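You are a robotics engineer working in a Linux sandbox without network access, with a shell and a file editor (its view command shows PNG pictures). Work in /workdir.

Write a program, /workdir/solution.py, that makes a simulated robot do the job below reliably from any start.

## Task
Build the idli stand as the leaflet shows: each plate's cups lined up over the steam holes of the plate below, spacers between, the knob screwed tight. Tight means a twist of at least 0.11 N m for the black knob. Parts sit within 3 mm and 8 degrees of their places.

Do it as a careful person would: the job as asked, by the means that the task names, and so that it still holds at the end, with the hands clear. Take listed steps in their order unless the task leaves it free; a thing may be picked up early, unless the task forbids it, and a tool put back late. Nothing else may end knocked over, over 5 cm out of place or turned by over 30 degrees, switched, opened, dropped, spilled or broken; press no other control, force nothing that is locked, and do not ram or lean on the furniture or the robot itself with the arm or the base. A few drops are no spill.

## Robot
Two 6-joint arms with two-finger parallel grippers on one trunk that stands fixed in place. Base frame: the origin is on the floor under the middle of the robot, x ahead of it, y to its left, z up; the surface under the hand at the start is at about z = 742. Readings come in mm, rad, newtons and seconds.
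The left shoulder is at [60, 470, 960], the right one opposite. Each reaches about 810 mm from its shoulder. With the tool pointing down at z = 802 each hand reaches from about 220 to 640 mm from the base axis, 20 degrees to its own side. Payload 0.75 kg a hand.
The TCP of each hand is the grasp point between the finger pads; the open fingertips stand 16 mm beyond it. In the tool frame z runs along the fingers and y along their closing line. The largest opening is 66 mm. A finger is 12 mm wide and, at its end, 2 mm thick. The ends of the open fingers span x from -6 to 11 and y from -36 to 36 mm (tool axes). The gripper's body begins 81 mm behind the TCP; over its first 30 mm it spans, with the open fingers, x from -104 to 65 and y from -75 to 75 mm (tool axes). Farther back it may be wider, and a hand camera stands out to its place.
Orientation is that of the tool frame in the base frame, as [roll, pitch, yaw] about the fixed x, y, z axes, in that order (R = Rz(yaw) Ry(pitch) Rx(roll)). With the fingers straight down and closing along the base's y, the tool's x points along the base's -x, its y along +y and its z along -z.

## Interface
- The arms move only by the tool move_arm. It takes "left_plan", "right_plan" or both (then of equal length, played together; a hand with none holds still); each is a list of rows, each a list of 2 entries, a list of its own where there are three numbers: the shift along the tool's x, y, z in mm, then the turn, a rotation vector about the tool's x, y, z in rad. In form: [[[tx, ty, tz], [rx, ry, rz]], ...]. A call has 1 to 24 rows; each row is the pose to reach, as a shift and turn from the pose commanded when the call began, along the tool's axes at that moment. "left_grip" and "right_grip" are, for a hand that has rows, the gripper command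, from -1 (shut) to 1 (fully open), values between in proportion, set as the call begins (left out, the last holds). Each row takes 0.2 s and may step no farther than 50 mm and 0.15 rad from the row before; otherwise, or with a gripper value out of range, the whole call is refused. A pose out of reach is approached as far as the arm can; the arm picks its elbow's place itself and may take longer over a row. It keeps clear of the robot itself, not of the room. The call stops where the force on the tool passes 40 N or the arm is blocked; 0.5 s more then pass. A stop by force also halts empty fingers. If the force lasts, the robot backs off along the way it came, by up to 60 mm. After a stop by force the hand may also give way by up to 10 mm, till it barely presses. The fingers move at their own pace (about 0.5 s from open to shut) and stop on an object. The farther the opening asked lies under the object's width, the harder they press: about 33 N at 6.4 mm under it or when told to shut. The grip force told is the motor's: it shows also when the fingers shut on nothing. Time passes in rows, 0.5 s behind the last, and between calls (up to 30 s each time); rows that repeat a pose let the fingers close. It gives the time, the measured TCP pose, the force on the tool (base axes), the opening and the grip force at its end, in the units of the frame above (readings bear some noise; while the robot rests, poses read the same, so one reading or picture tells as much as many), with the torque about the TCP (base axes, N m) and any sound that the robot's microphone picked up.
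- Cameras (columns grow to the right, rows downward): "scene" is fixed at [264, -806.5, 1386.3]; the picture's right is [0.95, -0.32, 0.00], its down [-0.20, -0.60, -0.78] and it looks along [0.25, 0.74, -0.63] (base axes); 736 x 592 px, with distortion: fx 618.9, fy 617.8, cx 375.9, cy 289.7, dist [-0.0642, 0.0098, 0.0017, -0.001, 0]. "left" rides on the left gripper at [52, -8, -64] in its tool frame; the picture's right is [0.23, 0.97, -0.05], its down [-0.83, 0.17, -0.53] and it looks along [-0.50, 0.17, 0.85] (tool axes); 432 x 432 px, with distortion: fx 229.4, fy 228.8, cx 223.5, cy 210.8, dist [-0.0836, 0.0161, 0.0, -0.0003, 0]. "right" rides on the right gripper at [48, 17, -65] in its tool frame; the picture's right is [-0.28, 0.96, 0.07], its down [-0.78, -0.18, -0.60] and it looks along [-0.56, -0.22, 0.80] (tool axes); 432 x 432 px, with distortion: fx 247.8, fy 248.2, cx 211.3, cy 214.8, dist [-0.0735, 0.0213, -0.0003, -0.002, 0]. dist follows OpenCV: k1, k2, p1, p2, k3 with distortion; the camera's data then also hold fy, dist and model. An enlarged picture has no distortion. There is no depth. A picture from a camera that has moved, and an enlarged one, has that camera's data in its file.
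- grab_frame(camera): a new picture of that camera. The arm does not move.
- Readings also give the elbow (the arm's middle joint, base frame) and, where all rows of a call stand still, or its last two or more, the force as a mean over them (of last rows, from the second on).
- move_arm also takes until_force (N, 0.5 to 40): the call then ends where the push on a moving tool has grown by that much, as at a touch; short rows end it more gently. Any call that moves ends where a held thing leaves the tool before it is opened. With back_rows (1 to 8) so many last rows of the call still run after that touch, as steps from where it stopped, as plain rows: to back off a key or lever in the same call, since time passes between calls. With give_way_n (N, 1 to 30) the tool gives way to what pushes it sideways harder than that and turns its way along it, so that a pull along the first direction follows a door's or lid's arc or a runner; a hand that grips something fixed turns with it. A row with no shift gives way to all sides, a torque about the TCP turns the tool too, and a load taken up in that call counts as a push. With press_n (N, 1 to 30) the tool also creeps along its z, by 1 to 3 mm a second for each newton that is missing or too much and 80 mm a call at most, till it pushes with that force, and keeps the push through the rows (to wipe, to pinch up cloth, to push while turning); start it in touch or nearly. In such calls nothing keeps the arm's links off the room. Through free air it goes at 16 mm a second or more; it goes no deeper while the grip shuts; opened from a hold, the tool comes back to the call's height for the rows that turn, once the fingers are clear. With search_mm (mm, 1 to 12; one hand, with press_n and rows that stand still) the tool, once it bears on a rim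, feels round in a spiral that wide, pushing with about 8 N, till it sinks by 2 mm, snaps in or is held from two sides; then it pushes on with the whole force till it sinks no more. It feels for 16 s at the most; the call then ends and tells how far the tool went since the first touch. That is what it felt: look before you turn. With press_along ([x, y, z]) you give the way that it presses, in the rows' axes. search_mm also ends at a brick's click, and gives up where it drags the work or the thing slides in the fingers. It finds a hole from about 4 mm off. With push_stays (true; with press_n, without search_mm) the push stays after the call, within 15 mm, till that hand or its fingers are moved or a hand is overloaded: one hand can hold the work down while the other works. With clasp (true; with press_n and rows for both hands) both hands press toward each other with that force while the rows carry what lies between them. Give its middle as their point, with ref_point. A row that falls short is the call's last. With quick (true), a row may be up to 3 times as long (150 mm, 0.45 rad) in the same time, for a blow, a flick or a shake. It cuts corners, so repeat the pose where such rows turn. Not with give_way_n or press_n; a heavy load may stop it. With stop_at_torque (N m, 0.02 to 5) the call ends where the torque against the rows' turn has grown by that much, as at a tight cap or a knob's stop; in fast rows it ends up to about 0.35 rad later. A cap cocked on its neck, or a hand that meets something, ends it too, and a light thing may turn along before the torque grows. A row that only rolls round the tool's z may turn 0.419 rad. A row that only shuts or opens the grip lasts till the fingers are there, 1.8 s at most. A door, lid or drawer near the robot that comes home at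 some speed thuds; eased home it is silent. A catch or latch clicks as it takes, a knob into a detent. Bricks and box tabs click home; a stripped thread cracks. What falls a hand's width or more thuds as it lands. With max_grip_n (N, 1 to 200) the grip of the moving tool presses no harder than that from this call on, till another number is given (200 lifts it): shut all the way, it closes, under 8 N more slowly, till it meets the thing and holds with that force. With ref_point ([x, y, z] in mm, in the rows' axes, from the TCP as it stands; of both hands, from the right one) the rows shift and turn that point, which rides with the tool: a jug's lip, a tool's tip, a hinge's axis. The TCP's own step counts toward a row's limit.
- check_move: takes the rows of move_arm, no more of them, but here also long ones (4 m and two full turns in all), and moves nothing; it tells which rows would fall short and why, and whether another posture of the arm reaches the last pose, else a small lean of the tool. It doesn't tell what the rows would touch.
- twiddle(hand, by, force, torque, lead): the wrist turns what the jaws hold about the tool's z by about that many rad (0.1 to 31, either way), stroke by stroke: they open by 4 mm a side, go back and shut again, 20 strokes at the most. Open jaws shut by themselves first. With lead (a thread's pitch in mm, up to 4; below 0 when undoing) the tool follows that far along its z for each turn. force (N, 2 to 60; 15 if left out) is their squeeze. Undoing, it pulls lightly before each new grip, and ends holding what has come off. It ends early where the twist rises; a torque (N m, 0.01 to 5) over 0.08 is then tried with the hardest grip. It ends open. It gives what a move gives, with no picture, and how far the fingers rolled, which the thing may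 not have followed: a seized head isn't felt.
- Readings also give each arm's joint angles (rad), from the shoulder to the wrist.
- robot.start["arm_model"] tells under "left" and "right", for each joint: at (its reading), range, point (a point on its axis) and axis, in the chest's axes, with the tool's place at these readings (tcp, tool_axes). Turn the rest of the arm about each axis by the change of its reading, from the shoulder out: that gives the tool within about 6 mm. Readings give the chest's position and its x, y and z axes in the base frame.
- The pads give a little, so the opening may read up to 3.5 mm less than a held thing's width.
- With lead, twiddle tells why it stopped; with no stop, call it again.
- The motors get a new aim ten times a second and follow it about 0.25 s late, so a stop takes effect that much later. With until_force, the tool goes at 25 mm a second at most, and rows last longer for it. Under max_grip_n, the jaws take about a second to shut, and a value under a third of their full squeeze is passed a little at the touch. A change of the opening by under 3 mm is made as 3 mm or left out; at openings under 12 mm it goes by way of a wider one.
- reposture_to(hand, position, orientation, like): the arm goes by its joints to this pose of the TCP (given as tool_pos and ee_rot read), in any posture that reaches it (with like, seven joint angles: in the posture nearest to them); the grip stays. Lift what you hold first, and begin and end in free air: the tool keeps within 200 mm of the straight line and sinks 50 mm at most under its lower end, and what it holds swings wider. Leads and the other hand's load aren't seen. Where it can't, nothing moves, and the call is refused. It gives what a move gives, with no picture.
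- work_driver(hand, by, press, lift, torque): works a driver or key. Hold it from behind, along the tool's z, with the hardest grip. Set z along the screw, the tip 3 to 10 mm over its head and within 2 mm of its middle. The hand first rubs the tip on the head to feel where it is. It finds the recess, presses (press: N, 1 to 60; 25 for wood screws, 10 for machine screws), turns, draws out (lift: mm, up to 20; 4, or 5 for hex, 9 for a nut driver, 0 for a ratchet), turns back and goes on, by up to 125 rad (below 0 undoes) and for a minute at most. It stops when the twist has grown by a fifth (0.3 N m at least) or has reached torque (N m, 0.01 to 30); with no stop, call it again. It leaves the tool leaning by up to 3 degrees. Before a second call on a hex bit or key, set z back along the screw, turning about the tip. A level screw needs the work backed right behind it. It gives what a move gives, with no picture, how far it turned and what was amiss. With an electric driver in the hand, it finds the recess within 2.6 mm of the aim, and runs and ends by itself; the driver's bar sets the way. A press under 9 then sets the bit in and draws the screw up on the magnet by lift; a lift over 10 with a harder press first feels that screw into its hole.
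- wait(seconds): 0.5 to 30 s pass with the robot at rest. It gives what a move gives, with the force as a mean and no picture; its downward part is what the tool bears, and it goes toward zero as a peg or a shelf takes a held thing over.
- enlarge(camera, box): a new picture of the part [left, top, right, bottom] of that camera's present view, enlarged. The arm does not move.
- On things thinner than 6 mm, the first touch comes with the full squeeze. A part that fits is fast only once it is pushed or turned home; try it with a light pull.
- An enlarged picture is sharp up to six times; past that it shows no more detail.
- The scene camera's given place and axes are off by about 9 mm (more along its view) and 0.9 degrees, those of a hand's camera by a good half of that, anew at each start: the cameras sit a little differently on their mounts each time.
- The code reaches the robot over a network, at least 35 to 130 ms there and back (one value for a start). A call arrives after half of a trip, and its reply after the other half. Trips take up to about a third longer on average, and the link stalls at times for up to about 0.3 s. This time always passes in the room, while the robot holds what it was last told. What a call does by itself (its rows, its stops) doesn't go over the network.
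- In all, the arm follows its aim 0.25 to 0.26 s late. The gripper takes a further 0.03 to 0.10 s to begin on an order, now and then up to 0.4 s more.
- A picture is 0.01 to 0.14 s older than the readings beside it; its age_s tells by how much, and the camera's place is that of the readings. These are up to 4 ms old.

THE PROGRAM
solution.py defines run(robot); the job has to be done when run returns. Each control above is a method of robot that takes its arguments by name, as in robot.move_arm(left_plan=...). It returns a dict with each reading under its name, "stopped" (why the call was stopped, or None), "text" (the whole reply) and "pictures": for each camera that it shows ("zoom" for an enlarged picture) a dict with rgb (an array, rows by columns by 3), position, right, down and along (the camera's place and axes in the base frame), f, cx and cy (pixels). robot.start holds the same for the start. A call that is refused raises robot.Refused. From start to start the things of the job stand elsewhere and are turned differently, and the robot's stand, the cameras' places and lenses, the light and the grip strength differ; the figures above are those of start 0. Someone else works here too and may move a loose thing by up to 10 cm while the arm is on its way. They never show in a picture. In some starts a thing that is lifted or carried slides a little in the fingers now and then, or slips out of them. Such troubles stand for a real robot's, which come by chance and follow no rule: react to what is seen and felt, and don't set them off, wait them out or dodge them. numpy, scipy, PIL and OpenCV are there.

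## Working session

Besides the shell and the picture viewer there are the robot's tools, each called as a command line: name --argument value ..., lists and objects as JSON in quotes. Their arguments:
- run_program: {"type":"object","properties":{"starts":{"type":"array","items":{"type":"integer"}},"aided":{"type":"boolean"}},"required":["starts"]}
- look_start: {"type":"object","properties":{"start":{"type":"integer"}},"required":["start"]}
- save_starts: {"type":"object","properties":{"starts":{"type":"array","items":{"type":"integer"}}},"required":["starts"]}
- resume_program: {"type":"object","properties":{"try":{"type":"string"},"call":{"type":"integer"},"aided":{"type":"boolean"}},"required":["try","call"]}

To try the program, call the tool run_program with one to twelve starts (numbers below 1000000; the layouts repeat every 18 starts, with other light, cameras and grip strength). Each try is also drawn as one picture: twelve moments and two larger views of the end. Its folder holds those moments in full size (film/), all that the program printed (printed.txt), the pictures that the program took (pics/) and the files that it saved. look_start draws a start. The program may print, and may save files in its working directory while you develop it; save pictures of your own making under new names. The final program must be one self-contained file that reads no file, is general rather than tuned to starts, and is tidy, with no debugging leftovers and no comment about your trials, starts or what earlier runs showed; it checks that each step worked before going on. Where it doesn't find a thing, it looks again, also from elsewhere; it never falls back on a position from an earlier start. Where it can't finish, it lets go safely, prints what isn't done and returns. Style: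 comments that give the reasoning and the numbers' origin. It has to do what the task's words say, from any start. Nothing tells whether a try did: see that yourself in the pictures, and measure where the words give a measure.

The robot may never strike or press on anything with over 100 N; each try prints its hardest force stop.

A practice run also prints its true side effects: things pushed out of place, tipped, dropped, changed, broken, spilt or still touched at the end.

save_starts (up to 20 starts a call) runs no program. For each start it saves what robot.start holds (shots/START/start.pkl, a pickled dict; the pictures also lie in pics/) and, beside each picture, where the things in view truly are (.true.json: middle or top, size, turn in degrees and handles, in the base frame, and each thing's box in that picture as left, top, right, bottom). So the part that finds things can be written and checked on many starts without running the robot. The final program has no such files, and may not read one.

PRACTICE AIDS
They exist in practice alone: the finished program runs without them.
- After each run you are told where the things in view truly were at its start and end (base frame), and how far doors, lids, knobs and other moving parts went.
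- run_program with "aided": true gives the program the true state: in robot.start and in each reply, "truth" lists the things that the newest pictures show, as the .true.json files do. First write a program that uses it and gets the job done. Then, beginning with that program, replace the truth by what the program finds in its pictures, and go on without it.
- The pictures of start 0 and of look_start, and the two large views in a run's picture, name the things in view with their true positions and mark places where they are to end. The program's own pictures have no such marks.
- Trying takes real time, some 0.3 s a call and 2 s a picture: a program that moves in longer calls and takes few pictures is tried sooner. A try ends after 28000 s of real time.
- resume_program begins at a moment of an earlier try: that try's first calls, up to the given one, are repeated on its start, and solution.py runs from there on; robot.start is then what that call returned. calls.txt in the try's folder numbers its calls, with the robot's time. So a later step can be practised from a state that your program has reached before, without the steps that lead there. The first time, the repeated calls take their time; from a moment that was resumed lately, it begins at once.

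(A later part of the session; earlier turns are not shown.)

```bash
cd /workdir && cat src/30_parts.py
```

```text
# ------------------------------------------------------------------- parts
# Proportions measured in enlarged pictures, for a plate 148 mm across. A set
# is some percent larger or smaller as a whole; the survey measures by how much.

PLATE_RADIUS, CUP_DEPTH, HUB_HEIGHT, HUB_BELOW = 74.0, 11.0, 10.0, 3.0
SPACER_RADIUS, SPACER_HEIGHT = 9.0, 16.0
KNOB_RADIUS, KNOB_HEIGHT, NECK_RADIUS, HEAD_BOTTOM, HEAD_TOP = 15.15, 27.0, 10.0, 10.0, 23.8
LOBE = np.pi / 4
FOOT_RADIUS, COLLAR_TOP, ROD_RADIUS, ROD_TOP, THREAD_LENGTH = 54.0, 22.0, 3.0, 137.0, 15.2
TIER = HUB_BELOW + HUB_HEIGHT + SPACER_HEIGHT
RADIUS = {"plate": PLATE_RADIUS, "foot": FOOT_RADIUS, "knob": 16.0, "spacer": SPACER_RADIUS}
MIDDLE = {"plate": 0.0, "foot": 0.0, "knob": (HEAD_BOTTOM + HEAD_TOP) / 2, "spacer": SPACER_HEIGHT / 2}
SMALL = ("spacer", "knob")
# Points on each part's outside, from rings of (radius, height). The foot may hold plates.
PROFILE = {"plate": ((8, HUB_HEIGHT), (25, -9), (42, -CUP_DEPTH), (58, -7), (PLATE_RADIUS, 0), (PLATE_RADIUS, 4)),
           "foot": ((10, 0), (32, 0), (FOOT_RADIUS, 0), (PLATE_RADIUS, 20)),
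           "knob": ((NECK_RADIUS, 0), (15.5, HEAD_BOTTOM), (15.5, HEAD_TOP), (12.4, KNOB_HEIGHT)),
           "spacer": ((SPACER_RADIUS, 0), (SPACER_RADIUS, SPACER_HEIGHT))}
HULL = {kind: np.vstack([ring(radius, height, 8 + int(radius / 4))[:, 0] for radius, height in profile])
        for kind, profile in PROFILE.items()}
# The knob slips this far over the rod before its thread takes.
KNOB_LEAD_IN = 10.5

# A plate or foot seen to lean by less than this (rad) is level: lean is measured to 0.05.
LEVEL = 0.06

# The leaflet's order. Each plate is turned by 60 degrees against the one below,
# which puts its three cups over that one's three groups of steam holes.
ORDER = ("plate", "spacer", "plate", "spacer", "plate", "spacer", "plate", "knob")
THIRD = 2 * np.pi / 3

# A plate's frame lies on top of its sheet, x towards a group of steam holes.
# Nine steam holes, and last the mouth of the hub's bore.
HOLES = np.array([rot_z(np.radians(group + angle)) @ [radius, 0, 0] for group in (0, 120, 240)
                  for radius, angle in ((40, 0), (56, 9), (56, -9))] + [HUB_HEIGHT * UP])

# The middle of a fingertip's end edge, in the tool's frame, fingers shut.
TIP = np.array([3.7, 0.0, 15.8])


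def fingertip_outline(side):
    """The end edge of a finger and the two edges that run back from it."""
    near, far = np.array([4.7, 0, 0]), np.array([-4.7, 0, 0])
    outer = near + [0, 1.4 * side, 0]
    return np.vstack([line(near, far), line(outer, outer + [4.4, 8 * side, -20]),
                      line(far, far + [-4.2, 1.2 * side, -12])])


def holes_and_cups(count):
    return np.vstack([ring(2.5, 0, 10, hole) for hole in HOLES[:9]]
                     + [ring(26.8, 0, count, -1.04 * hole) for hole in HOLES[:9:3]])


def match_holes(view, spots, guess, scale, tolerance):
    """Fits the hole pattern to dark spots, from a guess that is good to
    `tolerance` mm. Returns the plate's pose and the number of holes matched."""
    per_mm, model = view.per_mm(guess[:3, 3]), HOLES * scale
    for allowed in (tolerance * per_mm, max(per_mm, 1.5), max(0.3 * per_mm, 0.8)):
        gaps = length(view.pixels(apply(guess, model))[:, None] - spots)
        hit = gaps.min(axis=1, initial=np.inf) < allowed
        if hit.sum() < 5:
            return guess, 0
        seen = spots[gaps.argmin(axis=1)[hit]]
        step = least_squares(
            lambda x: np.r_[(view.pixels(apply(nudged(guess, x), model[hit])) - seen).ravel(),
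                            x[:3] / 100, x[3:]],
            np.zeros(6), loss="soft_l1", f_scale=0.3, x_scale=[1, 1, 1, .02, .02, .02]).x
        guess = nudged(guess, step)
    return guess, hit.sum()


def propose_plate(view, spots, near, normal, scale, within):
    """The pose with a given normal that puts most holes on spots, and about how
    many. Any two spots, taken for any two holes, fix its middle, its yaw and (by
    its size) its distance. Points of the plane are complex numbers here."""
    plane = pose(slanted(normal), near)
    seen = apply(inverse(plane), view.on_plane(spots, near, normal)) @ [1, 1j, 0]
    seen, model = seen[abs(seen) < within + PLATE_RADIUS][:25], scale * HOLES[:9] @ [1, 1j, 0]
    first, second, hole, other = np.indices((len(seen), len(seen), 3, 6)).reshape(4, -1)
    turns = (seen[second] - seen[first]) / (model[other + 3] - model[hole])
    middles = seen[first] - turns * model[hole]
    fitting = (abs(abs(turns) - 1) < 0.3) & (abs(middles) < within + 15)
    if not fitting.any():
        return plane, 0.0
    turns, middles = turns[fitting], middles[fitting]
    gaps = abs((middles[:, None] + turns[:, None] * model)[..., None] - seen).min(axis=2)
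    hits = np.exp(-(gaps / 4)**2).sum(axis=1)
    turn, middle = turns[hits.argmax()], middles[hits.argmax()]
    place = view.eye + (apply(plane, [middle.real, middle.imag, 0]) - view.eye) / abs(turn)
    return pose(plane[:3, :3] @ rot_z(np.angle(turn)), place), hits.max()


def side_up(view, frame, scale):
    """A plate's holes look the same from both sides, but its hub and rim do not."""
    sides = [frame, frame @ pose(rot([np.pi, 0, 0]), np.zeros(3))]
    rim = ring(PLATE_RADIUS, 4.0, 40)
    hubs = [[rim, ring(3.8, height, 20), ring(7.6, height, 20)] for height in (HUB_HEIGHT, -HUB_BELOW)]
    return sides[np.argmax([view.agreement(apply(side, scale * np.vstack(hub))) for side, hub in zip(sides, hubs)])]


def find_plate(view, near, scale, within, most_lean=0.0, known=()):
    """The pose of a plate other than the `known` ones whose middle shows within
    `within` mm of `near`, or None."""
    spots = view.spots(4.8 * view.per_mm(near))
    for frame in known:
        gaps = length(spots[:, None] - view.pixels(apply(frame, HOLES * scale)))
        spots = spots[gaps.min(axis=1) > 4 * view.per_mm(near)]
    proposals = [propose_plate(view, spots, near, normal, scale, within)
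                 for normal in directions(0.2, most_lean) if normal @ unit(view.eye - near) > 0.35]
    for guess, hits in sorted(proposals, key=lambda proposal: -proposal[1])[:4]:
        if hits > 3.5:
            frame, agreement = best_fit(view, "plate", [guess], scale, [3, 3, 5, 0.1, 0.1, 0.05], 1)
            # The holes' middles are more exact than the edges, unless they are half lit.
            exact, count = match_holes(view, spots, frame if agreement > 0.5 else guess, scale,
                                       2 if agreement > 0.5 else 6)
            if count >= 7 or agreement > 0.5:
                return exact if count >= 7 else frame
    return None


def lobes(angle):
    return KNOB_RADIUS + 0.72 * np.cos(8 * angle)


def chamfer(angle):
    return 0.82 * lobes(angle)


def unhidden(outline, eye, heights, radii, thinning=1):
    """The strokes that a round body with this profile does not hide. Those that
    have the body behind them as well are thinned out."""
    sights = outline[:, :1] + np.arange(-30, 31)[:, None] * unit(eye - outline[:, :1])
    inside = length(sights[..., :2]) < np.interp(sights[..., 2], heights, radii, 0, 0) - 0.2
    spared = inside[:, :30].any(axis=1) & (np.arange(len(outline)) % thinning > 0)
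    return outline[~inside[:, 31:].any(axis=1) & ~spared]


def outline_of(kind, frame, view, scale):
    """The edges of a part that show in a view, in the part's frame. For all but
    plates and the rod's top this lies in the middle of the underside."""
    eye = apply(inverse(frame), view.eye) / scale
    towards, sideways = bearing(eye), 1 - unit(eye)[2]**2
    if kind == "plate":
        edges = [holes_and_cups(20), ring(PLATE_RADIUS, 4.0, 72),
                 ring(3.8, HUB_HEIGHT if eye[2] > 0 else -HUB_BELOW, 24)]
    elif kind == "spacer":
        edges = [ring(SPACER_RADIUS, SPACER_HEIGHT, 40), ring(SPACER_RADIUS, 0, 32),
                 ring(4.8, SPACER_HEIGHT * (eye[2] > 0), int(20 * abs(unit(eye)[2]))),
                 flanks(SPACER_RADIUS, 0, SPACER_HEIGHT, towards, int(14 * sideways))]
        edges = [unhidden(np.vstack(edges), eye, [0, SPACER_HEIGHT], [SPACER_RADIUS] * 2)]
    elif kind == "knob":
        edges = [ring(chamfer, KNOB_HEIGHT, 64), ring(lobes, HEAD_TOP, 112), ring(lobes, HEAD_BOTTOM, 112),
                 ring(NECK_RADIUS, 0, 72), ring(3.5, 0, 36 * (eye[2] < -0.5 * length(eye))),
                 flanks(KNOB_RADIUS, HEAD_BOTTOM, HEAD_TOP, towards, int(20 * sideways)),
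                 flanks(NECK_RADIUS, 0, 6.8, towards, int(12 * sideways))]
        # Black on black, the inner edges are faint.
        edges = [unhidden(np.vstack(edges), eye, [0, 6.8, HEAD_BOTTOM, HEAD_TOP, KNOB_HEIGHT],
                          [NECK_RADIUS, NECK_RADIUS, lobes(LOBE / 2), lobes(LOBE / 2), chamfer(LOBE / 4)], 3)]
    elif kind == "rod":
        edges = [flanks(2.9, -THREAD_LENGTH, -1.2, towards), ring(2.0, 0, 16),
                 ring(2.9, -THREAD_LENGTH, 10, span=(towards - 1.3, towards + 1.3))]
    else:
        edges = [ring(FOOT_RADIUS, 3.0, 64), ring(9.0, COLLAR_TOP, 20),
                 flanks(ROD_RADIUS, COLLAR_TOP, ROD_TOP, towards)]
    return scale * np.vstack(edges)


def best_fit(view, kind, guesses, scale, spread, reach):
    return max((view.fit(outline_of(kind, guess, view, scale), guess, spread, reach) for guess in guesses),
               key=lambda fit: fit[1])


def likeliest(guesses, count):
    """The best frames from pairs of (frame, score)."""
    return [frame for frame, _ in sorted(guesses, key=lambda guess: -guess[1])[:count]]


def lobe_guesses(frame):
    return [frame @ pose(rot_z(yaw), np.zeros(3)) for yaw in np.arange(4) * LOBE / 4]


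def propped_guesses(frame):
    """Poses of a foot whose rim has come down on another part, 13 to 27 mm high."""
    return [nudged(frame, np.r_[FOOT_RADIUS * tilt * UP, rot_z(yaw) @ [tilt, 0, 0]])
            for tilt in (0.12, 0.18, 0.25) for yaw in np.arange(16) * np.pi / 8]


def find_standing(view, kind, near, scale, within):
    """The pose of a foot, spacer or knob that stands within `within` mm of `near`, or None."""
    guesses = [pose(np.eye(3), near)]
    if kind == "knob":
        guesses = lobe_guesses(guesses[0]) + lobe_guesses(pose(rot_y(np.pi), near + KNOB_HEIGHT * scale * UP))
    frame, agreement = best_fit(view, kind, guesses, scale, [30, 30, 0, 0, 0, 0.2 * (kind == "knob")], within)
    # The foot's rim alone, without its rod, agrees by up to 0.65.
    if kind == "foot" and 0.25 < agreement < 0.7:
        propped, better = best_fit(view, kind, propped_guesses(frame), scale, [9, 9, 2, 0.05, 0.05, 0], 8)
        if better > agreement + 0.04 and lean(propped) > LEVEL:
            frame, agreement = propped, better
    return frame if agreement > 0.55 and frame[2, 2] > 0 else None


def find_fallen(views, kind, places, scale):
    """Pose and agreement of a spacer or knob that lies any way up, with its middle
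    at one of `places`. Highlights may pass for it in one view, but not in all."""
    near, middle, guesses = places.mean(axis=0), MIDDLE[kind] * scale * UP, []
    coarse = [view.blurred(0.45 * view.per_mm(near)) for view in views]
    shifts = [np.unique(3 * np.rint((view.pixels(places) - view.pixels(near)) / 3), axis=0, return_inverse=True)
              for view in views]

    def refined(frame):
        outlines = {view: outline_of(kind, frame, view, scale) for view in views}
        return fit_outlines(outlines, frame, [3, 3, 3, 0.2, 0.2, 0.2], 0)

    for axis in directions(0.26, np.pi if kind == "knob" else np.pi / 2):
        # A knob lies on two of its lobes.
        frame = pose(slanted(axis) @ rot_z(LOBE / 2), near - slanted(axis) @ middle)
        promise = sum(view.agreement(apply(frame, outline_of(kind, frame, view, scale)[::2]),
                                     distinct[:, None])[index.ravel()]
                      for view, (distinct, index) in zip(coarse, shifts))
        guesses.append((shifted(frame, places[promise.argmax()] - near), promise.max()))
    # Blurred, a knob looks round from every side, so many of its guesses are kept.
    for count in (40 if kind == "knob" else 8, 4):
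        guesses = [refined(frame) for frame in likeliest(guesses, count)]
    if kind == "knob":
        guesses = map(refined, lobe_guesses(*likeliest(guesses, 1)))
    return max(guesses, key=lambda guess: guess[1])


def find_covered(view, above, scale):
    """Pose and agreement of the plate one tier below the plate `above`, from
    those of its holes and cups that show from the side."""
    def showing(frame):
        pattern, eye = holes_and_cups(60), apply(inverse(frame), view.eye) / scale
        overhead = pattern[:, 0] + (eye - pattern[:, 0]) * TIER / eye[2]
        return scale * pattern[length(overhead[:, :2]) > PLATE_RADIUS + 2]

    coarse = view.blurred(0.6 * view.per_mm(above[:3, 3]))
    guesses = sorted((above @ pose(rot_z(yaw), -TIER * scale * UP) for yaw in np.arange(0, THIRD, 0.02)),
                     key=lambda guess: -coarse.agreement(apply(guess, showing(guess))))
    return max((view.fit(showing(guess), guess, [0.7, 0.7, 0.3, 0, 0, 0.03], 1) for guess in guesses[:8]),
               key=lambda fit: fit[1])


def spacer_evidence(view, hub, scale):
    """How much better a spacer on a hub's top fits the picture than the bare
    top does. The far sixth of each ring is left out: the rod hides it."""
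    towards = bearing(view.eye - hub)
    front, most = towards + np.array([-1.3, 1.3]), towards + np.array([-2.6, 2.6])
    spacer = np.vstack([ring(SPACER_RADIUS, SPACER_HEIGHT, 40, span=most), ring(3.8, 15, 12, span=front),
                        flanks(SPACER_RADIUS, 0, SPACER_HEIGHT, towards, 10)])
    bare = np.vstack([ring(7, 0, 24, span=most), ring(3.8, 0, 24, span=(towards - 2, towards + 2))])
    frame, spread = pose(np.eye(3), hub), [2, 2, 0, 0, 0, 0]
    return view.fit(scale * spacer, frame, spread, 1.5)[1] - view.fit(scale * bare, frame, spread, 0.5)[1]


def knob_on_hub(view, hub, scale):
    """Pose and agreement of the knob, some mm above a hub's top."""
    return best_fit(view, "knob", lobe_guesses(pose(np.eye(3), hub + 2 * UP)), scale, [0.7, 0.7, 5, 0, 0, 0.2], 4)
```

```bash
cd /workdir && cat src/40_arm.py src/70_hand.py
```

```text
# -------------------------------------------------------------------- arms

FULL_OPENING = 66.0
PICTURE_SIDE = 432
# Shoulder and elbow, from their readings after slow moves: how far (rad) the
# commands stay above the joints while these sink, how far for each mm of the
# wrist's reach while they lift, and their stiffness in N mm per rad.
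SINKING_LEAD, LIFTING_LEAD, STIFFNESS = np.array([0.009, 0.004]), np.array([6.8e-5, 2.6e-5]), 230e3


class Trouble(Exception):
    """A step did not work; the hands let go and the table is looked over anew."""


def tool_at(place, yaw, tilt, point=TIP):
    axes = pointing_down(yaw, tilt)
    return pose(axes, place - axes @ point)


def camera_pose(picture):
    axes = np.column_stack([picture["right"], picture["down"], picture["along"]])
    return pose(Rotation.from_matrix(axes).as_matrix(), picture["position"])


class Arm:
    """One arm and its camera, in true poses. The readings are off mainly by
    the joints' zero errors, which `Survey` measures and stores here."""

    def __init__(self, robot, hand):
        self.robot, self.hand = robot, hand
        self.side = 1 if hand == "left" else -1
        self.chain = Chain(robot.start, hand)
        self.zero_errors, self.base = np.zeros(6), np.eye(4)
        self.lens = robot.start["pictures"][hand]
        self.read(robot.start)
        self.given_mount = inverse(self.reading) @ camera_pose(self.lens)
        self.mount = self.given_mount
        self.command = self.reading

    def read(self, reply):
        self.reading = pose(Rotation.from_euler("xyz", reply[self.hand + "_ee_rot"]).as_matrix(),
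                            reply[self.hand + "_tool_pos"])
        self.opening = reply[self.hand + "_gripper_width"]
        return reply

    def true_pose(self, reading):
        return self.base @ self.chain.forward(self.chain.joints(reading) + self.zero_errors)

    def joints_for(self, tool):
        return self.chain.joints(inverse(self.base) @ tool, 0.25) - self.zero_errors

    def slack(self, tool):
        return self.chain.slack(self.joints_for(tool))

    @property
    def tool(self):
        return self.true_pose(self.reading)

    @property
    def camera(self):
        return self.tool @ self.mount

    def outward(self, point):
        return bearing(point[:2] - self.chain.shoulder[:2])

    def rows(self, commands):
        steps = [inverse(self.command) @ command for command in commands]
        return [[step[:3, 3].tolist(), rotvec(step).tolist()] for step in steps]

    def send(self, commands, opening=None, **options):
        """Plays commanded poses, 24 rows to a call."""
        if opening is not None:
            options[self.hand + "_grip"] = float(np.clip(2 * opening / FULL_OPENING - 1, -1, 1))
        for first in range(0, len(commands), 24):
            batch = commands[first:first + 24]
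            options[self.hand + "_plan"] = self.rows(batch)
            reply = self.read(self.robot.move_arm(**options))
            self.command = batch[-1]
            reason = reply["stopped"] or "out of reach" in reply["text"] and "out of reach"
            if reason:
                self.command = self.reading
                if "stop_at_torque" in options and "torque" in reason:
                    break
                raise Trouble(f"the {self.hand} arm did not finish a move ({reason})")
        return reply

    def reaches(self, tool):
        """Whether the controller lets the hand come down to a pose."""
        commands = [self.chain.forward(self.joints_for(shifted(tool, lift * UP))) for lift in (200, 0)]
        reply = self.robot.check_move(**{self.hand + "_plan": self.rows(commands)})
        return "fall short" not in reply["text"]

    def reposture(self, tool):
        """Goes to a pose in free air, after which the command is known exactly."""
        self.command = self.chain.forward(self.joints_for(tool))
        mirror = np.array([-self.side, 1, 1, -self.side, 1, -self.side])
        self.read(self.robot.reposture_to(
            hand=self.hand, position=self.command[:3, 3].tolist(),
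            orientation=Rotation.from_matrix(self.command[:3, :3]).as_euler("xyz").tolist(),
            like=np.insert(mirror * self.joints_for(tool), 2, 0).tolist()))

    def path(self, start, end, pace):
        """Rows along a straight line, `pace` mm each. The turn about the
        vertical goes the way that the joints allow and keeps a load level."""
        first, last = self.chain.joints(start), self.chain.joints(end)
        rough = (last - first) @ [1, 0, 0, 0, 0, -1]
        yaw = rough + wrap(bearing(end[:, 1]) - bearing(start[:, 1]) - rough)
        rest = rotvec(start[:3, :3].T @ rot_z(-yaw) @ end[:3, :3])
        shift = end[:3, 3] - start[:3, 3]
        rows = int(max(length(shift) / pace, (abs(yaw) + length(rest)) / 0.1)) + 1
        return [pose(rot_z(t * yaw) @ start[:3, :3] @ rot(t * rest), start[:3, 3] + t * shift)
                for t in np.arange(1, rows + 1) / rows]

    def go(self, *goals, pace=25.0, opening=None):
        """Moves through true poses, open loop: the hand ends 2 to 25 mm low."""
        rows = [self.command]
        for goal in goals:
            rows += self.path(rows[-1], self.chain.forward(self.joints_for(goal)), pace)
        self.send(rows[1:] + rows[-1:], opening)

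    def friction_band(self):
        """Shoulder and elbow stick while their commands lead them by an angle
        between these two; the arm's weight shifts the band with the reach."""
        reach = length((apply(self.reading, -self.chain.hand * UP) - self.chain.shoulder)[:2])
        return -reach * LIFTING_LEAD, -SINKING_LEAD

    def past_friction(self, goal, point=TIP):
        """The command that takes `point` of the tool to where a true pose close by
        has it. Reversing the shoulder or elbow is good to only 3 mm, so the hand
        leans by up to 0.012 rad where that lets both of them go on sinking."""
        now, pivot = self.chain.joints(self.reading), apply(goal, point)
        leaned = rot(rot_z(now[0]) @ [0, 0.012, 0]) @ goal[:3, :3]
        shares = np.linspace(-1, 1, 21)[:, None]
        changes = (1 - shares) * self.joints_for(goal) - now \
            + shares * self.joints_for(pose(leaned, pivot - leaned @ point))
        change = changes[np.argmin(np.maximum(-changes[:, 1:3], 0).sum(axis=1) + 0.002 * np.abs(shares[:, 0]))]
        lead = self.chain.joints(self.command) - now
        for joint, lifting, sinking in zip((1, 2), *self.friction_band()):
            if change[joint] > 0.002:
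                lead[joint] = max(lead[joint], sinking)
            elif change[joint] < -0.002:
                lead[joint] = min(lead[joint], lifting)
        return self.chain.forward(now + change + lead)

    def trim(self, goal, point):
        self.send(self.path(self.command, self.past_friction(goal, point), 15))

    def rise(self, height, pace=10.0):
        """Straight up. With the shoulder still stuck, the elbow alone would
        first drag the hand 7 mm sideways."""
        start = self.past_friction(shifted(self.tool, 3 * UP))
        self.send(self.path(self.command, start, 30)
                  + self.path(start, shifted(start, (height - 3) * UP), pace))

    def lower(self, goal, point=TIP, step=2.0):
        """Straight down in short steps, which keep `point` within 0.5 mm of its
        line. If something bears the hand (with some 5 N) before it is there,
        takes the push off again and returns False."""
        for _ in range(80):
            gap = apply(goal, point) - apply(self.tool, point)
            if gap[2] > -0.8:
                return True
            if self.reading[2, 3] - self.command[2, 3] > 6:
                break
            self.trim(shifted(self.tool, np.r_[np.clip(0.5 * gap[:2], -1, 1), max(gap[2], -step)]), point)
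        self.send(self.path(self.command, shifted(self.reading, 6 * UP), 15))
        return False

    def settle(self, goal, point=TIP, across=1.0, upright=3.0, angle=0.03):
        """Trims the command until `point` of the tool is where `goal` has it, to
        within `across` mm sideways and `upright` mm in height."""
        for _ in range(12):
            tool = self.tool
            gap = apply(goal, point) - apply(tool, point)
            turn = rotvec(goal[:3, :3] @ tool[:3, :3].T)
            if length(gap[:2]) < across and abs(gap[2]) < upright and length(turn) < angle:
                return
            turned = rot(0.7 * turn * (length(turn) > angle / 2)) @ tool[:3, :3]
            self.trim(pose(turned, apply(tool, point) + 0.7 * gap - turned @ point), point)

    def grip(self, opening, **options):
        self.send([self.command] * 4, opening, **options)

    def roll(self, angle, pace, **options):
        """Turns the last joint alone; clockwise seen from above is positive."""
        turns = np.linspace(0, angle, int(abs(angle) / pace) + 2)[1:]
        return self.send([self.command @ pose(rot_z(turn), np.zeros(3)) for turn in turns], **options)

    def roll_to(self, tool):
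        """Rolls into the axes of a pose above or below this one."""
        joints = self.joints_for(pose(tool[:3, :3], self.tool[:3, 3]))
        self.roll(joints[5] - self.chain.joints(self.command)[5], 0.12)

    def lead_by(self, leads):
        self.send([self.chain.forward(self.chain.joints(self.reading) + np.r_[0, leads, 0, 0, 0])])

    def bear_down(self, force):
        """Pushes down with about `force` N. Leading shoulder and elbow each by
        its own lever keeps the push vertical."""
        lever = length((self.reading[:3, 3] - self.chain.shoulder)[:2])
        upper = self.chain.upper * np.sin(self.chain.joints(self.reading)[1] + self.chain.crank)
        self.lead_by(force * np.array([lever, lever - upper]) / STIFFNESS - SINKING_LEAD)

    def balance(self):
        """At the edge of the friction band the hand would creep whenever it rolls."""
        self.lead_by(np.mean(self.friction_band(), axis=0))

    def twist(self):
        """The last joint's torque in N m, its own friction included."""
        return -self.reading[:3, 2] @ self.robot.wait(seconds=1.0)[self.hand + "_moment"]

    def look(self, point=None, radius=0.0):
        """The whole picture, or the part within `radius` mm of a point."""
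        box = np.array([0, 0, PICTURE_SIDE, PICTURE_SIDE])
        if point is not None:
            local = apply(inverse(self.camera), point)
            flat = local[:2] / max(local[2], 1.0)
            k1, k2 = self.lens.get("dist", (0, 0))[:2]
            spread = min(flat @ flat, 2.0)
            middle = self.lens["f"] * flat * (1 + k1 * spread + k2 * spread**2) \
                + [self.lens["cx"], self.lens["cy"]]
            # Enlarging is sharp up to six times, which is 36 px each way.
            half = np.clip(self.lens["f"] * radius * length(local) / max(local[2], 1.0)**2,
                           36, PICTURE_SIDE / 2)
            middle = np.clip(middle, half, PICTURE_SIDE - half)
            box = np.rint(np.r_[middle - half, middle + half]).astype(int)
        picture = self.robot.enlarge(camera=self.hand, box=box.tolist())["pictures"]["zoom"]
        return View(picture, self.camera)

    def hides(self, view, pixels):
        """Which pixels the fingers, taken as wedges with 3 mm to spare, cover."""
        mask = np.zeros(view.light.shape, np.float32)
        wedge = np.array([[x, y, z] for xs, ys, z in (((-4, 12), (-3, 5), 19), ((-30, 28), (-3, 30), -45),
                                                      ((-80,), (-3, 30), -80))
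                          for x in xs for y in ys]) + [0, self.opening / 2, 0]
        for side in (-1, 1):
            corners = view.pixels(apply(self.tool, wedge * [1, side, 1]))
            cv2.fillConvexPoly(mask, cv2.convexHull(corners.astype(np.int32)), 1.0)
        return view.sample(mask, pixels) > 0

    def viewpoint(self, target, height, yaw, tilts=np.arange(0, 0.75, 0.05)):
        """A tool pose at `height` that shows `target` clear of the fingers,
        with the first of `tilts` that the arm reaches."""
        for tilt in tilts:
            camera = pose(pointing_down(yaw, tilt), height * UP) @ self.mount
            sight = camera[:3, :3] @ [0, -0.25, 1]
            seen = camera[:3, 3] + sight * (target[2] - camera[2, 3]) / sight[2]
            tool = pose(pointing_down(yaw, tilt), height * UP + target - seen)
            if self.slack(tool) > 0.1:
                break
        return tool


class Survey:
    """Self-calibration. Plates seen from many postures, and the fingertips,
    give each arm's joint zero errors and camera mount, the set's size and the
    table's height, all to some tenths of a millimetre."""

    # Doubt about an arm's six joint zeros, its camera's place and axes (the
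    # robot's data sheet) and its base.
    ARM_DOUBT = np.r_[[0.05] * 6, [7.0] * 3, [0.02] * 3, [2.0] * 3, [0.01] * 2]

    def __init__(self, arms):
        self.arms = arms
        self.scale, self.table = 0.96, 742.0
        self.plates, self.sightings, self.tips = [], [], []
        self.good_sightings = Counter()

    def add_fingertips(self, arm):
        for side in (-1, 1):
            tip = TIP + [0, side * arm.opening / 2, 0]
            view = arm.look(apply(arm.tool, tip), 22)
            # Fitted in the camera's axes: it may move across the picture only.
            frame = pose(view.camera[:3, :3], apply(arm.tool, tip))
            frame, agreement = view.fit(fingertip_outline(side) @ arm.mount[:3, :3], frame,
                                        [10, 10, 0, 0, 0, 0.02], 15)
            if agreement > 0.6:
                self.tips.append((arm, tip, view.rays(view.pixels(frame[:3, 3]))))

    def add_plate(self, arm, view, plate, number):
        if number == len(self.plates):
            self.plates.append([plate[0, 3], plate[1, 3], bearing(plate[:, 0])])
        seen = inverse(view.camera) @ plate
        seen[:3, 3] /= self.scale
        self.sightings.append((arm, arm.chain.joints(arm.reading), seen, number))

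    def _adopt(self, x):
        for arm, part in zip(self.arms, x[:34].reshape(2, 17)):
            shoulder = pose(np.eye(3), arm.chain.shoulder)
            arm.zero_errors = part[:6]
            arm.base = nudged(shoulder, np.r_[part[12:], 0]) @ inverse(shoulder)
            arm.mount = nudged(arm.given_mount, part[6:12])
        self.scale, self.table = x[34:36]
        self.plates = list(x[36:].reshape(-1, 3))

    def _misfits(self):
        """In units of the scatter: 0.25 mm and 0.002 rad for a sighting."""
        rows = []
        for arm, q, seen, number in self.sightings:
            x, y, yaw = self.plates[number]
            plate = arm.base @ arm.chain.forward(q + arm.zero_errors) @ arm.mount \
                @ pose(seen[:3, :3], seen[:3, 3] * self.scale)
            place = plate[:3, 3] - [x, y, self.table + CUP_DEPTH * self.scale]
            rows += [place / 0.25,
                     np.r_[plate[:2, 2], wrap(bearing(plate[:, 0]) - yaw, 2 * np.pi / 3)] / 0.002]
        for arm, tip, ray in self.tips:
            local = apply(inverse(arm.mount), tip)
            rows.append((local - ray * local[2]) / 0.2)
        return np.array(rows)

    def solve(self):
        """Stray sightings, as of a plate that has been moved, get little weight."""
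        count = 3 * len(self.plates)
        doubt = np.r_[self.ARM_DOUBT, self.ARM_DOUBT, 0.05, 15.0, [100, 100, 1] * len(self.plates)]
        expected = np.r_[np.zeros(34), 0.96, 742.0, np.reshape(self.plates, count)]
        x, weight = expected, 1.0

        def misfit(x):
            self._adopt(x)
            return np.r_[(weight * self._misfits()).ravel(), (x - expected) / doubt]

        for limit in (20, 5, 3, 3):
            x = least_squares(misfit, x, x_scale=doubt, max_nfev=5, ftol=1e-3).x
            self._adopt(x)
            sizes = length(self._misfits())
            weight = 1 / np.sqrt(1 + (sizes[:, None] / limit)**2)
        self.good_sightings = Counter(sighting[0] for sighting, size in zip(self.sightings, sizes[::2])
                                      if size < 4)

    def sound(self):
        """Ten sightings give 60 numbers for an arm's 17 unknowns."""
        return all(self.good_sightings[arm] >= 10 for arm in self.arms)


# ---------------------------------------------------------------- handling

def track(arm, kind, frame, scale, held):
    """A part's pose from close by, or None. One on the table may have been
    pushed by some mm; one that is `held` may have slid between the pads."""
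    view = arm.look(apply(frame, 8 * UP), RADIUS[kind] + 14)
    outline = outline_of(kind, frame, view, scale)
    pixels = view.pixels(apply(frame, outline[:, 0]))
    # Between the fingers steel shows well against them; the black knob's far side does not.
    far_side = outline[:, 0, :2] @ apply(inverse(frame), view.eye)[:2] < 0
    lost = arm.hides(view, pixels) & (far_side if kind == "knob" else length(outline[:, 0, :2]) > 20)
    outline = outline[view.shows(pixels) & ~lost]
    if len(outline) < 40:
        return None
    if held:
        spread, axes = [3, 3, 2, 0.05, 0.1, 0.1], arm.tool[:3, :3]
        found, agreement = view.fit(outline, frame, spread, 3, axes)
        if agreement < 0.7:
            fits = [view.fit(outline, guess, spread, 1.5, axes)
                    for guess in likely_slides(view, outline[::2], frame, axes, kind == "plate")]
            found, agreement = max(fits + [(found, agreement)], key=lambda fit: fit[1])
    else:
        spread = [9, 9, 2, 0.02, 0.02, 0.1] if kind == "plate" else [9, 9, 0, 0, 0, 0.1]
        found, agreement = view.fit(outline, frame, spread, 6)
    return found if agreement > 0.45 else None


def likely_slides(view, outline, frame, tool_axes, may_spin):
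    """The most promising poses among all those that keep a part between the pads."""
    angles, steps = np.arange(-0.3, 0.31, 0.05), np.arange(-7.5, 7.6, 1.25)
    shifts = np.array(list(itertools.product(steps, [0], steps))) @ tool_axes.T
    coarse, guesses = view.blurred(0.7 * view.per_mm(frame[:3, 3])), []
    for pitch, yaw in itertools.product(angles, angles if may_spin else [0.0]):
        turned = pose(rot(pitch * tool_axes[:, 1]) @ frame[:3, :3] @ rot_z(yaw), frame[:3, 3])
        promise = coarse.agreement(apply(turned, outline) + shifts[:, None, None])
        guesses.append((shifted(turned, shifts[promise.argmax()]), promise.max()))
    return likeliest(guesses, 4)


class Load:
    """A part in a hand. `held` is its pose in the tool's frame."""

    def __init__(self, table, arm, part):
        self.table, self.arm, self.part = table, arm, part
        self.held = inverse(arm.tool) @ part.frame

    @property
    def frame(self):
        return self.arm.tool @ self.held

    def tool_for(self, frame):
        return frame @ inverse(self.held)

    def measure(self):
        """Looks how the part sits, for it may slide at any time; False if it is not made out."""
        frame = track(self.arm, self.part.kind, self.frame, self.table.scale, held=True)
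        if frame is not None:
            self.held = inverse(self.arm.tool) @ frame
        return frame is not None

    def check(self):
        kind = self.part.kind
        if self.arm.opening < 3:
            raise Trouble(f"the {kind} is not in the hand")
        # Of a toppled part the fingers may hide too much.
        if kind != "foot" and not self.measure() and not (kind in SMALL and self.part.fallen):
            raise Trouble(f"the {kind} does not sit in the hand as it should")

    def carry(self, target):
        """To 20 to 45 mm above `target`. The load stays as low as what lies on
        its way allows, so that it has not far to fall should it slip."""
        arm, obstacles = self.arm, self.table.obstacles([self.part])
        tools = [arm.tool] + arm.path(arm.tool, self.tool_for(target), 12.0)
        shape = np.vstack([hand_shape(arm, arm.opening), apply(self.held, HULL[self.part.kind])])
        levels = []
        for tool in tools:
            points = apply(tool, shape)
            near = length(points[:, None, :2] - obstacles[:, :2]) < obstacles[:, 2] + 25
            floors = np.where(near, obstacles[:, 3], 0).max(axis=1, initial=self.table.height)
            levels.append(tool[2, 3] + (floors - points[:, 2]).max())
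        # One climb and one descent, with 25 mm for the sag and 17 to spare.
        levels = np.minimum(np.maximum.accumulate(levels), np.maximum.accumulate(levels[::-1])[::-1])
        levels = ndimage.maximum_filter1d(levels, 5) + 42
        arm.go(*[shifted(tool, (level - tool[2, 3]) * UP) for tool, level in zip(tools, levels)], pace=18)

    def set_down(self, target):
        """Lowers the part until the table bears it, and lets go."""
        arm, part, goal = self.arm, self.part, self.tool_for(target)
        arm.settle(shifted(goal, 14 * UP), across=2, upright=4)
        arm.lower(shifted(goal, -UP), step=3)
        part.frame = pose(rot_z(bearing(self.frame[:, 0])), self.table.resting(part.kind, self.frame[:3, 3]))
        arm.grip(APPROACH_OPENING[part.kind])
        arm.rise(70)
```

```bash
cd /workdir && cat src/80_job.py
```

```text
# ----------------------------------------------------------------- the job

# The task allows a plate 8 degrees, which are measured to 1. The top plate is held
# to less than those below it, so that one that has passed does not fail later.
MOST_TURN = np.radians([4.5, 6.5, 6.5])
# The task asks for 0.11 N m; the reading scatters by 0.02, friction by as much.
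TIGHT = 0.18
# How far the last joint is turned each way; the controller stops it at 2.97 rad.
WRIST_LIMIT = 2.8
# Each attempt looks the table over anew and goes on from what it finds.
# The same trouble at the same stage is not tried more than a few times.
ATTEMPTS, REPEATS = 12, 4


class Job:
    def __init__(self, robot):
        self.robot = robot
        self.arms = [Arm(robot, hand) for hand in ("left", "right")]
        self.table = Table(self.arms)
        self.planner = Planner(self.table)
        self.load, self.troubles = None, Counter()
        # Parts on the rod, and the knob's pose and twist there.
        self.count, self.knob, self.twist = 0, None, 0.0

    def seat(self):
        """The height at which the next part's underside comes to rest."""
        table = self.table
        if self.count == 0:
            return table.height + COLLAR_TOP * table.scale
        if ORDER[self.count] == "knob":
            return table.height + (ROD_TOP - KNOB_LEAD_IN) * table.scale
        return table.top_plate[2, 3] + (HUB_HEIGHT + (self.count % 2 == 0) * SPACER_HEIGHT) * table.scale

    def inspect(self, arm):
        """Counts the parts on the rod, from the top plate's height and from
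        whether a spacer or the knob sits on it."""
        table, scale = self.table, self.table.scale
        near = table.stand.place + COLLAR_TOP * UP
        if table.top_plate is not None:
            near[2] = table.top_plate[2, 3]
        evidence = 0.0
        for turn in (0.0, 0.8, -0.8):
            table.hover(arm, near, turn)
            plate = find_plate(arm.look(near, PLATE_RADIUS + 12), near, scale, 15)
            frame = table.examine(arm, "foot", near, 15) if plate is None else plate
            if frame is None or plate is None and lean(frame) > LEVEL:
                continue
            table.stand.place[:2], table.top_plate, self.count = frame[:2, 3], plate, 0
            if plate is None:
                return
            hub, self.count = apply(plate, HUB_HEIGHT * scale * UP), 2 * round(table.tier(plate)) - 1
            if not 0 < self.count < len(ORDER) or lean(plate) > 0.08:
                self.count = 0
            elif ORDER[self.count] == "knob":
                self.knob, agreement = knob_on_hub(arm.look(hub + 16 * UP, 30), hub, scale)
                evidence += 2 * (agreement - 0.38)
            else:
                evidence += spacer_evidence(arm.look(hub + 8 * UP, 22), hub, scale)
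            if abs(evidence) > 0.25:
                self.count += int(evidence > 0)
                return
        raise Trouble("the stand cannot be made out where it was")

    def find_tip(self, arm):
        """The middle of the rod's top, where sight lines from three sides meet."""
        table = self.table
        tip = table.stand.place + ROD_TOP * table.scale * UP
        lines = []
        for turn in (0.0, 0.8, -0.8, -0.4, 0.4):
            table.hover(arm, tip, turn)
            view = arm.look(tip - 8 * UP, 18)
            frame, agreement = best_fit(view, "rod", [pose(np.eye(3), tip)], table.scale, [9, 9, 0, 0, 0, 0], 4)
            if agreement > 0.35:
                sight = unit(frame[:3, 3] - view.eye)
                across = np.eye(3) - np.outer(sight, sight)
                lines.append(np.c_[across, across @ frame[:3, 3]])
            for three in itertools.combinations(lines, 3):
                system = np.vstack(three)
                point = np.linalg.lstsq(system[:, :3], system[:, 3], rcond=None)[0]
                if np.abs(system @ np.r_[point, -1]).max() < 0.6 and length(point - tip) < 4:
                    return point
        raise Trouble("the rod's tip cannot be made out")

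    def turn_errors(self, arm):
        """(agreement, angle) for the plates on the rod, from the top: how far each is
        from lining up with the one below, as the parked arm sees it from the side."""
        table, errors = self.table, []
        table.park(arm)
        view = arm.look((table.top_plate[:3, 3] + table.stand.place + COLLAR_TOP * UP) / 2, PLATE_RADIUS + 20)
        above, _ = best_fit(view, "plate", [table.top_plate], table.scale, [9, 9, 2, 0.01, 0.01, 0.01], 4)
        for _ in range((self.count - 1) // 2):
            below, agreement = find_covered(view, above, table.scale)
            errors.append((agreement, abs(wrap(bearing(above[:, 0]) - bearing(below[:, 0]) - THIRD / 2, THIRD))))
            above = below
        return errors

    def lined_up(self):
        """How many parts lie below the first plate whose cups miss the steam holes.
        In doubt the other arm looks too, and the clearer sight counts."""
        if self.count < 3:
            return self.count
        near, far = sorted(self.arms, key=lambda arm: length(arm.tool[:3, 3] - self.table.stand.place))
        errors = self.turn_errors(far)
        if any(agreement < 0.35 or angle > most for (agreement, angle), most in zip(errors, MOST_TURN)):
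            errors = list(map(max, errors, self.turn_errors(near)))
        return min((2 * (len(errors) - depth) for depth, (agreement, angle) in enumerate(errors)
                    if agreement > 0.3 and angle > MOST_TURN[depth]), default=self.count)

    def pick(self, arm, part, tool):
        """Takes a part, after a last look from close by whether it is still there."""
        table, kind = self.table, part.kind
        grip = inverse(part.frame) @ tool
        if kind == "foot" and not any(each.fallen for each in table.parts + [part]):
            self.inspect(arm)
        table.park(table.other(arm))
        table.travel(arm, shifted(part.frame @ grip, (80 if kind == "foot" else 45) * UP), APPROACH_OPENING[kind])
        if kind != "foot":
            seen = track(arm, kind, part.frame, table.scale, held=False)
            if seen is None and not (kind in SMALL and part.fallen):
                self.planner.failed_grips.append(tool)
                raise Trouble(f"a {kind} is not seen where it was")
            part.frame = part.frame if seen is None else seen
        tool = part.frame @ grip
        arm.settle(shifted(tool, (55 if kind == "foot" else 20) * UP), across=2, upright=5)
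        arm.lower(tool, step=3.5)
        if length(apply(arm.tool, TIP) - apply(tool, TIP)) > 4:
            self.planner.failed_grips.append(tool)
            raise Trouble(f"the hand does not get to a {kind}")
        arm.grip(0)
        self.load = Load(table, arm, part)
        arm.rise(20, pace=5)
        self.load.check()

    def deliver(self, target):
        self.load.carry(target)
        self.load.check()
        self.load.set_down(target)
        self.load = None

    def turn_over(self, arm, level, before, after):
        """Slips a finger under a plate's rim, pinches it and rolls it right side up."""
        table, ahead = self.table, unit(level[:3, 2] * [1, 1, 0])
        table.park(table.other(arm))
        table.travel(arm, shifted(level, 140 * UP), FULL_OPENING)
        arm.roll_to(before)
        arm.go(shifted(before, 45 * UP - 18 * ahead))
        arm.settle(shifted(before, 15 * UP - 18 * ahead), across=2, upright=5, angle=0.02)
        for back in range(18, -1, -3):
            arm.lower(shifted(before, -back * ahead))
            arm.settle(shifted(before, -back * ahead), across=1.5)
        arm.grip(0)
        # Half way round, the plate reaches 110 mm below the fingertips.
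        arm.rise(130, pace=8)
        arm.roll_to(after)
        arm.go(shifted(after, 75 * UP), pace=10)
        arm.lower(shifted(after, 8 * UP), step=4)
        arm.grip(FULL_OPENING)
        arm.go(nudged(arm.tool, [0, 0, -50, 0, 0, 0]), shifted(after, 140 * UP), pace=10)
        arm.roll_to(level)

    def move(self, part, spots):
        """Puts a part, or the stand, on one of `spots`, and returns the arm that did.
        An overturned plate is only turned over where it lies."""
        planner, overturned = self.planner, part.kind == "plate" and lean(part.frame) > np.pi / 2
        plan = planner.grip_on_rim(part) if overturned else planner.to_table(part, planner.holds(part), spots)
        if plan is None:
            if part is not self.table.stand:
                self.uncover(part.middle)
            raise Trouble(f"no arm can move the {part.kind} from where it is")
        if overturned:
            self.turn_over(*plan)
        else:
            self.pick(plan[0], part, plan[1])
            self.deliver(plan[2])
        return plan[0]

    def uncover(self, place):
        """Parts the stand from what lies too close to it to be seen or taken."""
        table = self.table
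        gap = length((place - table.stand.place)[:2])
        if self.count % 2 and gap < PLATE_RADIUS and place[2] > table.top_plate[2, 3] - 6:
            self.take_off()
        elif gap < 170:
            self.arrange(self.planner.site(shun=place))

    def arrange(self, site):
        """Clears a site and puts the stand there."""
        table = self.table
        for part in table.parts:
            if self.planner.in_the_way(part, site) and not part.fallen:
                self.move(part, self.planner.free_spots(part, site))
        if length(site - table.stand.place[:2]) > 0:
            self.inspect(self.move(table.stand, [site]))

    def tidy(self):
        """Looks the table over, and stands up what has fallen, from the top down."""
        table = self.table
        for _ in range(6):
            table.scan(self.count)
            fallen = [table.stand] if table.stand.propped else [part for part in table.parts if part.fallen]
            if not fallen:
                return
            part = max(fallen, key=lambda part: part.middle[2])
            self.move(part, self.planner.free_spots(part, table.stand.place[:2]))
        raise Trouble("a part does not stay upright")

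    def watch_stand(self, arm):
        """Returns a test of whether the stand's edges still lie where they now
        do in the picture of a parked arm."""
        table = self.table
        kind, frame = ("plate", table.top_plate) if self.count else ("foot", table.stand.frame)
        aim = frame[:3, 3].copy(), RADIUS[kind] + 15
        view = arm.look(*aim)
        outline = outline_of(kind, frame, view, table.scale)
        frame, agreement = view.fit(outline, frame, [9, 9, 2, 0.01, 0.01, 0.01], 4)
        return lambda: arm.look(*aim).agreement(apply(frame, outline)) > 0.5 * agreement - 0.05

    def choose(self, kind):
        """The nearest part of a kind, and the way to take it to the rod's top."""
        table = self.table
        yaws = ANY_YAW
        if kind == "plate" and self.count:
            yaws = bearing(table.top_plate[:, 0]) + THIRD * np.array([0.5, 1.5, 2.5])
        targets = [pose(rot_z(yaw), table.stand.place + ROD_TOP * table.scale * UP) for yaw in yaws]
        parts = sorted((part for part in table.parts if part.kind == kind),
                       key=lambda part: length(part.place - table.stand.place))
        if not parts:
            # A small part can roll in under the lowest plate.
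            if kind in SMALL:
                self.uncover(table.stand.place)
            raise Trouble(f"no {kind} is to be seen")
        for _ in range(3):
            for part in parts:
                plan = self.planner.transfer(part, self.planner.holds(part), targets, onto_stand=True)
                if plan is not None:
                    return (part,) + plan
            self.move(parts[0], self.planner.free_spots(parts[0], table.stand.place[:2]))
        raise Trouble(f"no arm can take a {kind} to the rod")

    def add(self, kind):
        """Puts the next part on the rod."""
        table, before = self.table, self.count
        part, arm, tool, target = self.choose(kind)
        self.inspect(arm)
        if self.count != before:
            raise Trouble("the rod does not hold what it should")
        tip = self.find_tip(arm)
        unmoved = self.watch_stand(table.other(arm))
        self.pick(arm, part, tool)
        load, mouth = self.load, -(kind == "plate") * HUB_BELOW * table.scale * UP
        yaw = bearing(target[:, 0])
        if kind == "plate" and before:
            yaw += wrap(bearing(table.top_plate[:, 0]) + THIRD / 2 - yaw, THIRD)
        target = pose(rot_z(yaw), tip - mouth)
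        load.carry(target)
        for _ in range(3):
            load.check()
            goal, point = load.tool_for(target), apply(load.held, mouth)
            arm.settle(shifted(goal, 14 * UP), point)
            if not unmoved():
                table.stand_doubt = 100.0
                raise Trouble("the stand has moved")
            if arm.lower(shifted(goal, -7 * UP), point):
                break
            arm.rise(25)
        else:
            raise Trouble(f"the {kind} does not go onto the rod")
        # The part is let go 1.5 mm short of its seat, since fingertips that bear on
        # a plate turn it as they open. The rod, which stands between the fingers,
        # must stay short of the palm, 97 mm up.
        depth = min(tip[2] - self.seat() - 1.5, 91 / -goal[2, 2])
        if kind == "plate":
            table.top_plate = shifted(target, (self.seat() - tip[2]) * UP)
        # From here on the rod keeps the part, whatever happens.
        self.load, self.count = None, before + 1
        table.parts.remove(part)
        arm.lower(shifted(goal, (10 - depth) * UP), point, step=6)
        if kind == "plate" and before and load.measure():
            goal, point = load.tool_for(target), apply(load.held, mouth)
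            arm.settle(shifted(goal, (8 - depth) * UP), point, across=1.5, upright=5, angle=0.04)
        arm.lower(shifted(goal, -depth * UP), point, step=3)
        arm.grip(44)
        arm.rise(depth + 30, pace=15)
        self.inspect(arm)
        if self.count != before + 1:
            raise Trouble(f"the {kind} is not seen on the rod")

    def take_on_rod(self, arm, tool, opening):
        """Brings the open fingers down along the rod to `tool`."""
        table = self.table
        above = table.height + (ROD_TOP + KNOB_HEIGHT) * table.scale - apply(tool, TIP)[2]
        table.park(table.other(arm))
        table.travel(arm, shifted(tool, (above + 25) * UP), opening)
        arm.settle(shifted(tool, above * UP), upright=5, angle=0.02)
        arm.lower(shifted(tool, 8 * UP), step=6)
        arm.lower(tool, step=3)
        if length(apply(arm.tool, TIP) - apply(tool, TIP)) > 4:
            raise Trouble("the hand does not get down the rod")

    def take_off(self):
        """Lifts the top plate or spacer off the rod and puts it on the table."""
        table, kind = self.table, ORDER[self.count - 1]
        part = Part(kind, shifted(table.top_plate, (kind == "spacer") * HUB_HEIGHT * table.scale * UP))
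        plan = self.planner.to_table(part, self.planner.holds(part),
                                     self.planner.free_spots(part, table.stand.place[:2]))
        if plan is None:
            raise Trouble(f"no arm can take the {kind} off the rod")
        arm, tool, target = plan
        self.take_on_rod(arm, tool, APPROACH_OPENING[kind])
        arm.grip(0)
        load, tool = Load(table, arm, part), arm.tool
        for lift in np.arange(8, table.height + ROD_TOP * table.scale + 25 - part.place[2], 8):
            arm.settle(shifted(tool, lift * UP), across=1.5, upright=5)
        self.load, self.count = load, self.count - 1
        table.parts.append(part)
        if kind == "plate":
            table.top_plate = shifted(table.top_plate, -TIER * table.scale * UP) if self.count else None
        load.check()
        self.deliver(target)
        self.inspect(arm)

    def wind_back(self, arm):
        """Opens and rolls back by whole lobes, as far as the last joint goes."""
        arm.balance()
        arm.grip(50)
        arm.roll(-LOBE * ((arm.chain.joints(arm.command)[5] + WRIST_LIMIT) // LOBE), 0.35)

    def tighten(self, arm):
        """Turns the knob on in small steps until it is tight, and returns the
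        twist reached. The table's friction alone holds the stand against only
        0.13 N m, so the hand bears down; above 20 N the pads would slide off."""
        arm.roll(-0.08, 0.1)
        arm.roll(0.08, 0.03)
        friction = (arm.twist() + arm.twist()) / 2
        arm.grip(0)
        twists = [0.0]
        for force in (12, 17):
            arm.bear_down(force)
            # Past its seat the knob takes 0.4 N m for each rad: 0.025 a step.
            for _ in range(12):
                arm.roll(0.06, 0.03)
                twists.append(arm.twist() - friction)
                if min(twists[-2:]) > TIGHT:
                    return min(twists[-2:])
            if np.mean(twists[-4:]) < TIGHT / 2:
                break
        return min(twists[-2:])

    def screw(self):
        """Runs the knob down, about five turns, in strokes of the last joint.
        Lets go early if the hand strays from the knob's head."""
        table, axis = self.table, TIP * [0, 1, 1]
        # The fingers go on two lobes, with the wrist's axis on the rod's.
        arm, tool = self.planner.grip_on_rod(Part("knob", self.knob), tilts=[0.0], point=axis)
        self.take_on_rod(arm, tool, 50)
        resists = False
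        for _ in range(10):
            strayed = apply(arm.tool, axis) - apply(table.top_plate, HUB_HEIGHT * table.scale * UP)
            if length(strayed[:2]) > 8 or not 4 < strayed[2] < 20 or lean(arm.tool) < np.pi - 0.05:
                break
            if resists:
                self.twist, resists = self.tighten(arm), False
                if self.twist > TIGHT:
                    break
            else:
                arm.grip(0)
                if not 20 < arm.opening < 34:
                    raise Trouble("the knob is not between the fingers")
                # Unless the hand follows the knob down, the thread lifts the stand.
                arm.bear_down(5)
                stroke = WRIST_LIMIT - arm.chain.joints(arm.command)[5]
                resists = bool(arm.roll(stroke, 0.12, stop_at_torque=0.08)["stopped"])
            self.wind_back(arm)
            upright = pointing_down(bearing(arm.tool[:, 1]) - np.pi / 2)
            arm.settle(pose(upright, tool[:3, 3]), axis, across=1.5, upright=2.5, angle=0.02)
        arm.balance()
        arm.grip(50)
        arm.rise(45)
        self.inspect(arm)
        # The stop at a torque has left the command known only to some mm.
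        arm.reposture(arm.tool)

    def knob_gap(self):
        return self.knob[2, 3] - apply(self.table.top_plate, HUB_HEIGHT * self.table.scale * UP)[2]

    def build(self):
        table = self.table
        if not table.calibrated:
            table.calibrate()
        self.tidy()
        self.inspect(table.nearest_arm(table.stand.place))
        self.arrange(self.planner.site())
        for _ in range(2 * len(ORDER)):
            if self.count < len(ORDER):
                for _ in range(self.count - self.lined_up()):
                    self.take_off()
                self.add(ORDER[self.count])
        for _ in range(4):
            if self.count == len(ORDER) and self.twist <= TIGHT:
                self.screw()
        if self.count < len(ORDER) or self.twist <= TIGHT or self.knob_gap() > 3.5:
            raise Trouble("the knob is not screwed home")
        if self.lined_up() < self.count:
            raise Trouble("a plate has turned under the knob")

    def put_back(self):
        """Sets what is still in the hand down near where it was taken."""
        load, self.load = self.load, None
        if load is None:
            return
        arm, part = load.arm, load.part
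        self.table.lost_at = arm.tool[:2, 3]
        if arm.opening > 3:
            spots = [part.place[:2]]
            if part.kind != "foot":
                spots = self.planner.free_spots(part, self.table.stand.place[:2]) + spots
            arm.rise(30)
            part.frame = load.frame
            plan = self.planner.to_table(part, [(0.0, arm, arm.tool)], spots)
            target = pose(part.frame[:3, :3], self.table.resting(part.kind, spots[-1])) if plan is None else plan[2]
            load.carry(target)
            load.set_down(target)

    def withdraw(self):
        """Lets go and takes both hands out of the way, straight up at first."""
        for arm in self.arms:
            if arm.opening < 28:
                arm.grip(arm.opening + 16)
            if arm.tool[2, 3] < self.table.height + ROD_TOP + 40:
                arm.rise(40)
            self.table.park(arm)
            arm.reposture(arm.tool)

    def attempt(self, step):
        """Whether a step works. A ValueError is a fit that came to nothing."""
        try:
            step()
        except (Trouble, self.robot.Refused, ValueError) as trouble:
            print(f"Trouble: {trouble}.")
            self.troubles[self.count, str(trouble)] += 1
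            return False
        return True

    def not_done(self):
        if self.count < len(ORDER):
            return "still to go on the rod: " + ", ".join(ORDER[self.count:]) + "; the knob is not tight"
        return "the knob is not known to be tight"


def run(robot):
    job = Job(robot)
    for _ in range(ATTEMPTS):
        built = job.attempt(job.build)
        job.attempt(job.put_back)
        clear = any(job.attempt(job.withdraw) for _ in range(3))
        if not clear:
            print("Not done: the hands are not clear.")
        if built or not clear or max(job.troubles.values()) >= REPEATS:
            break
    print("The stand is built and its knob is tight." if built else f"Not done: {job.not_done()}.")
```

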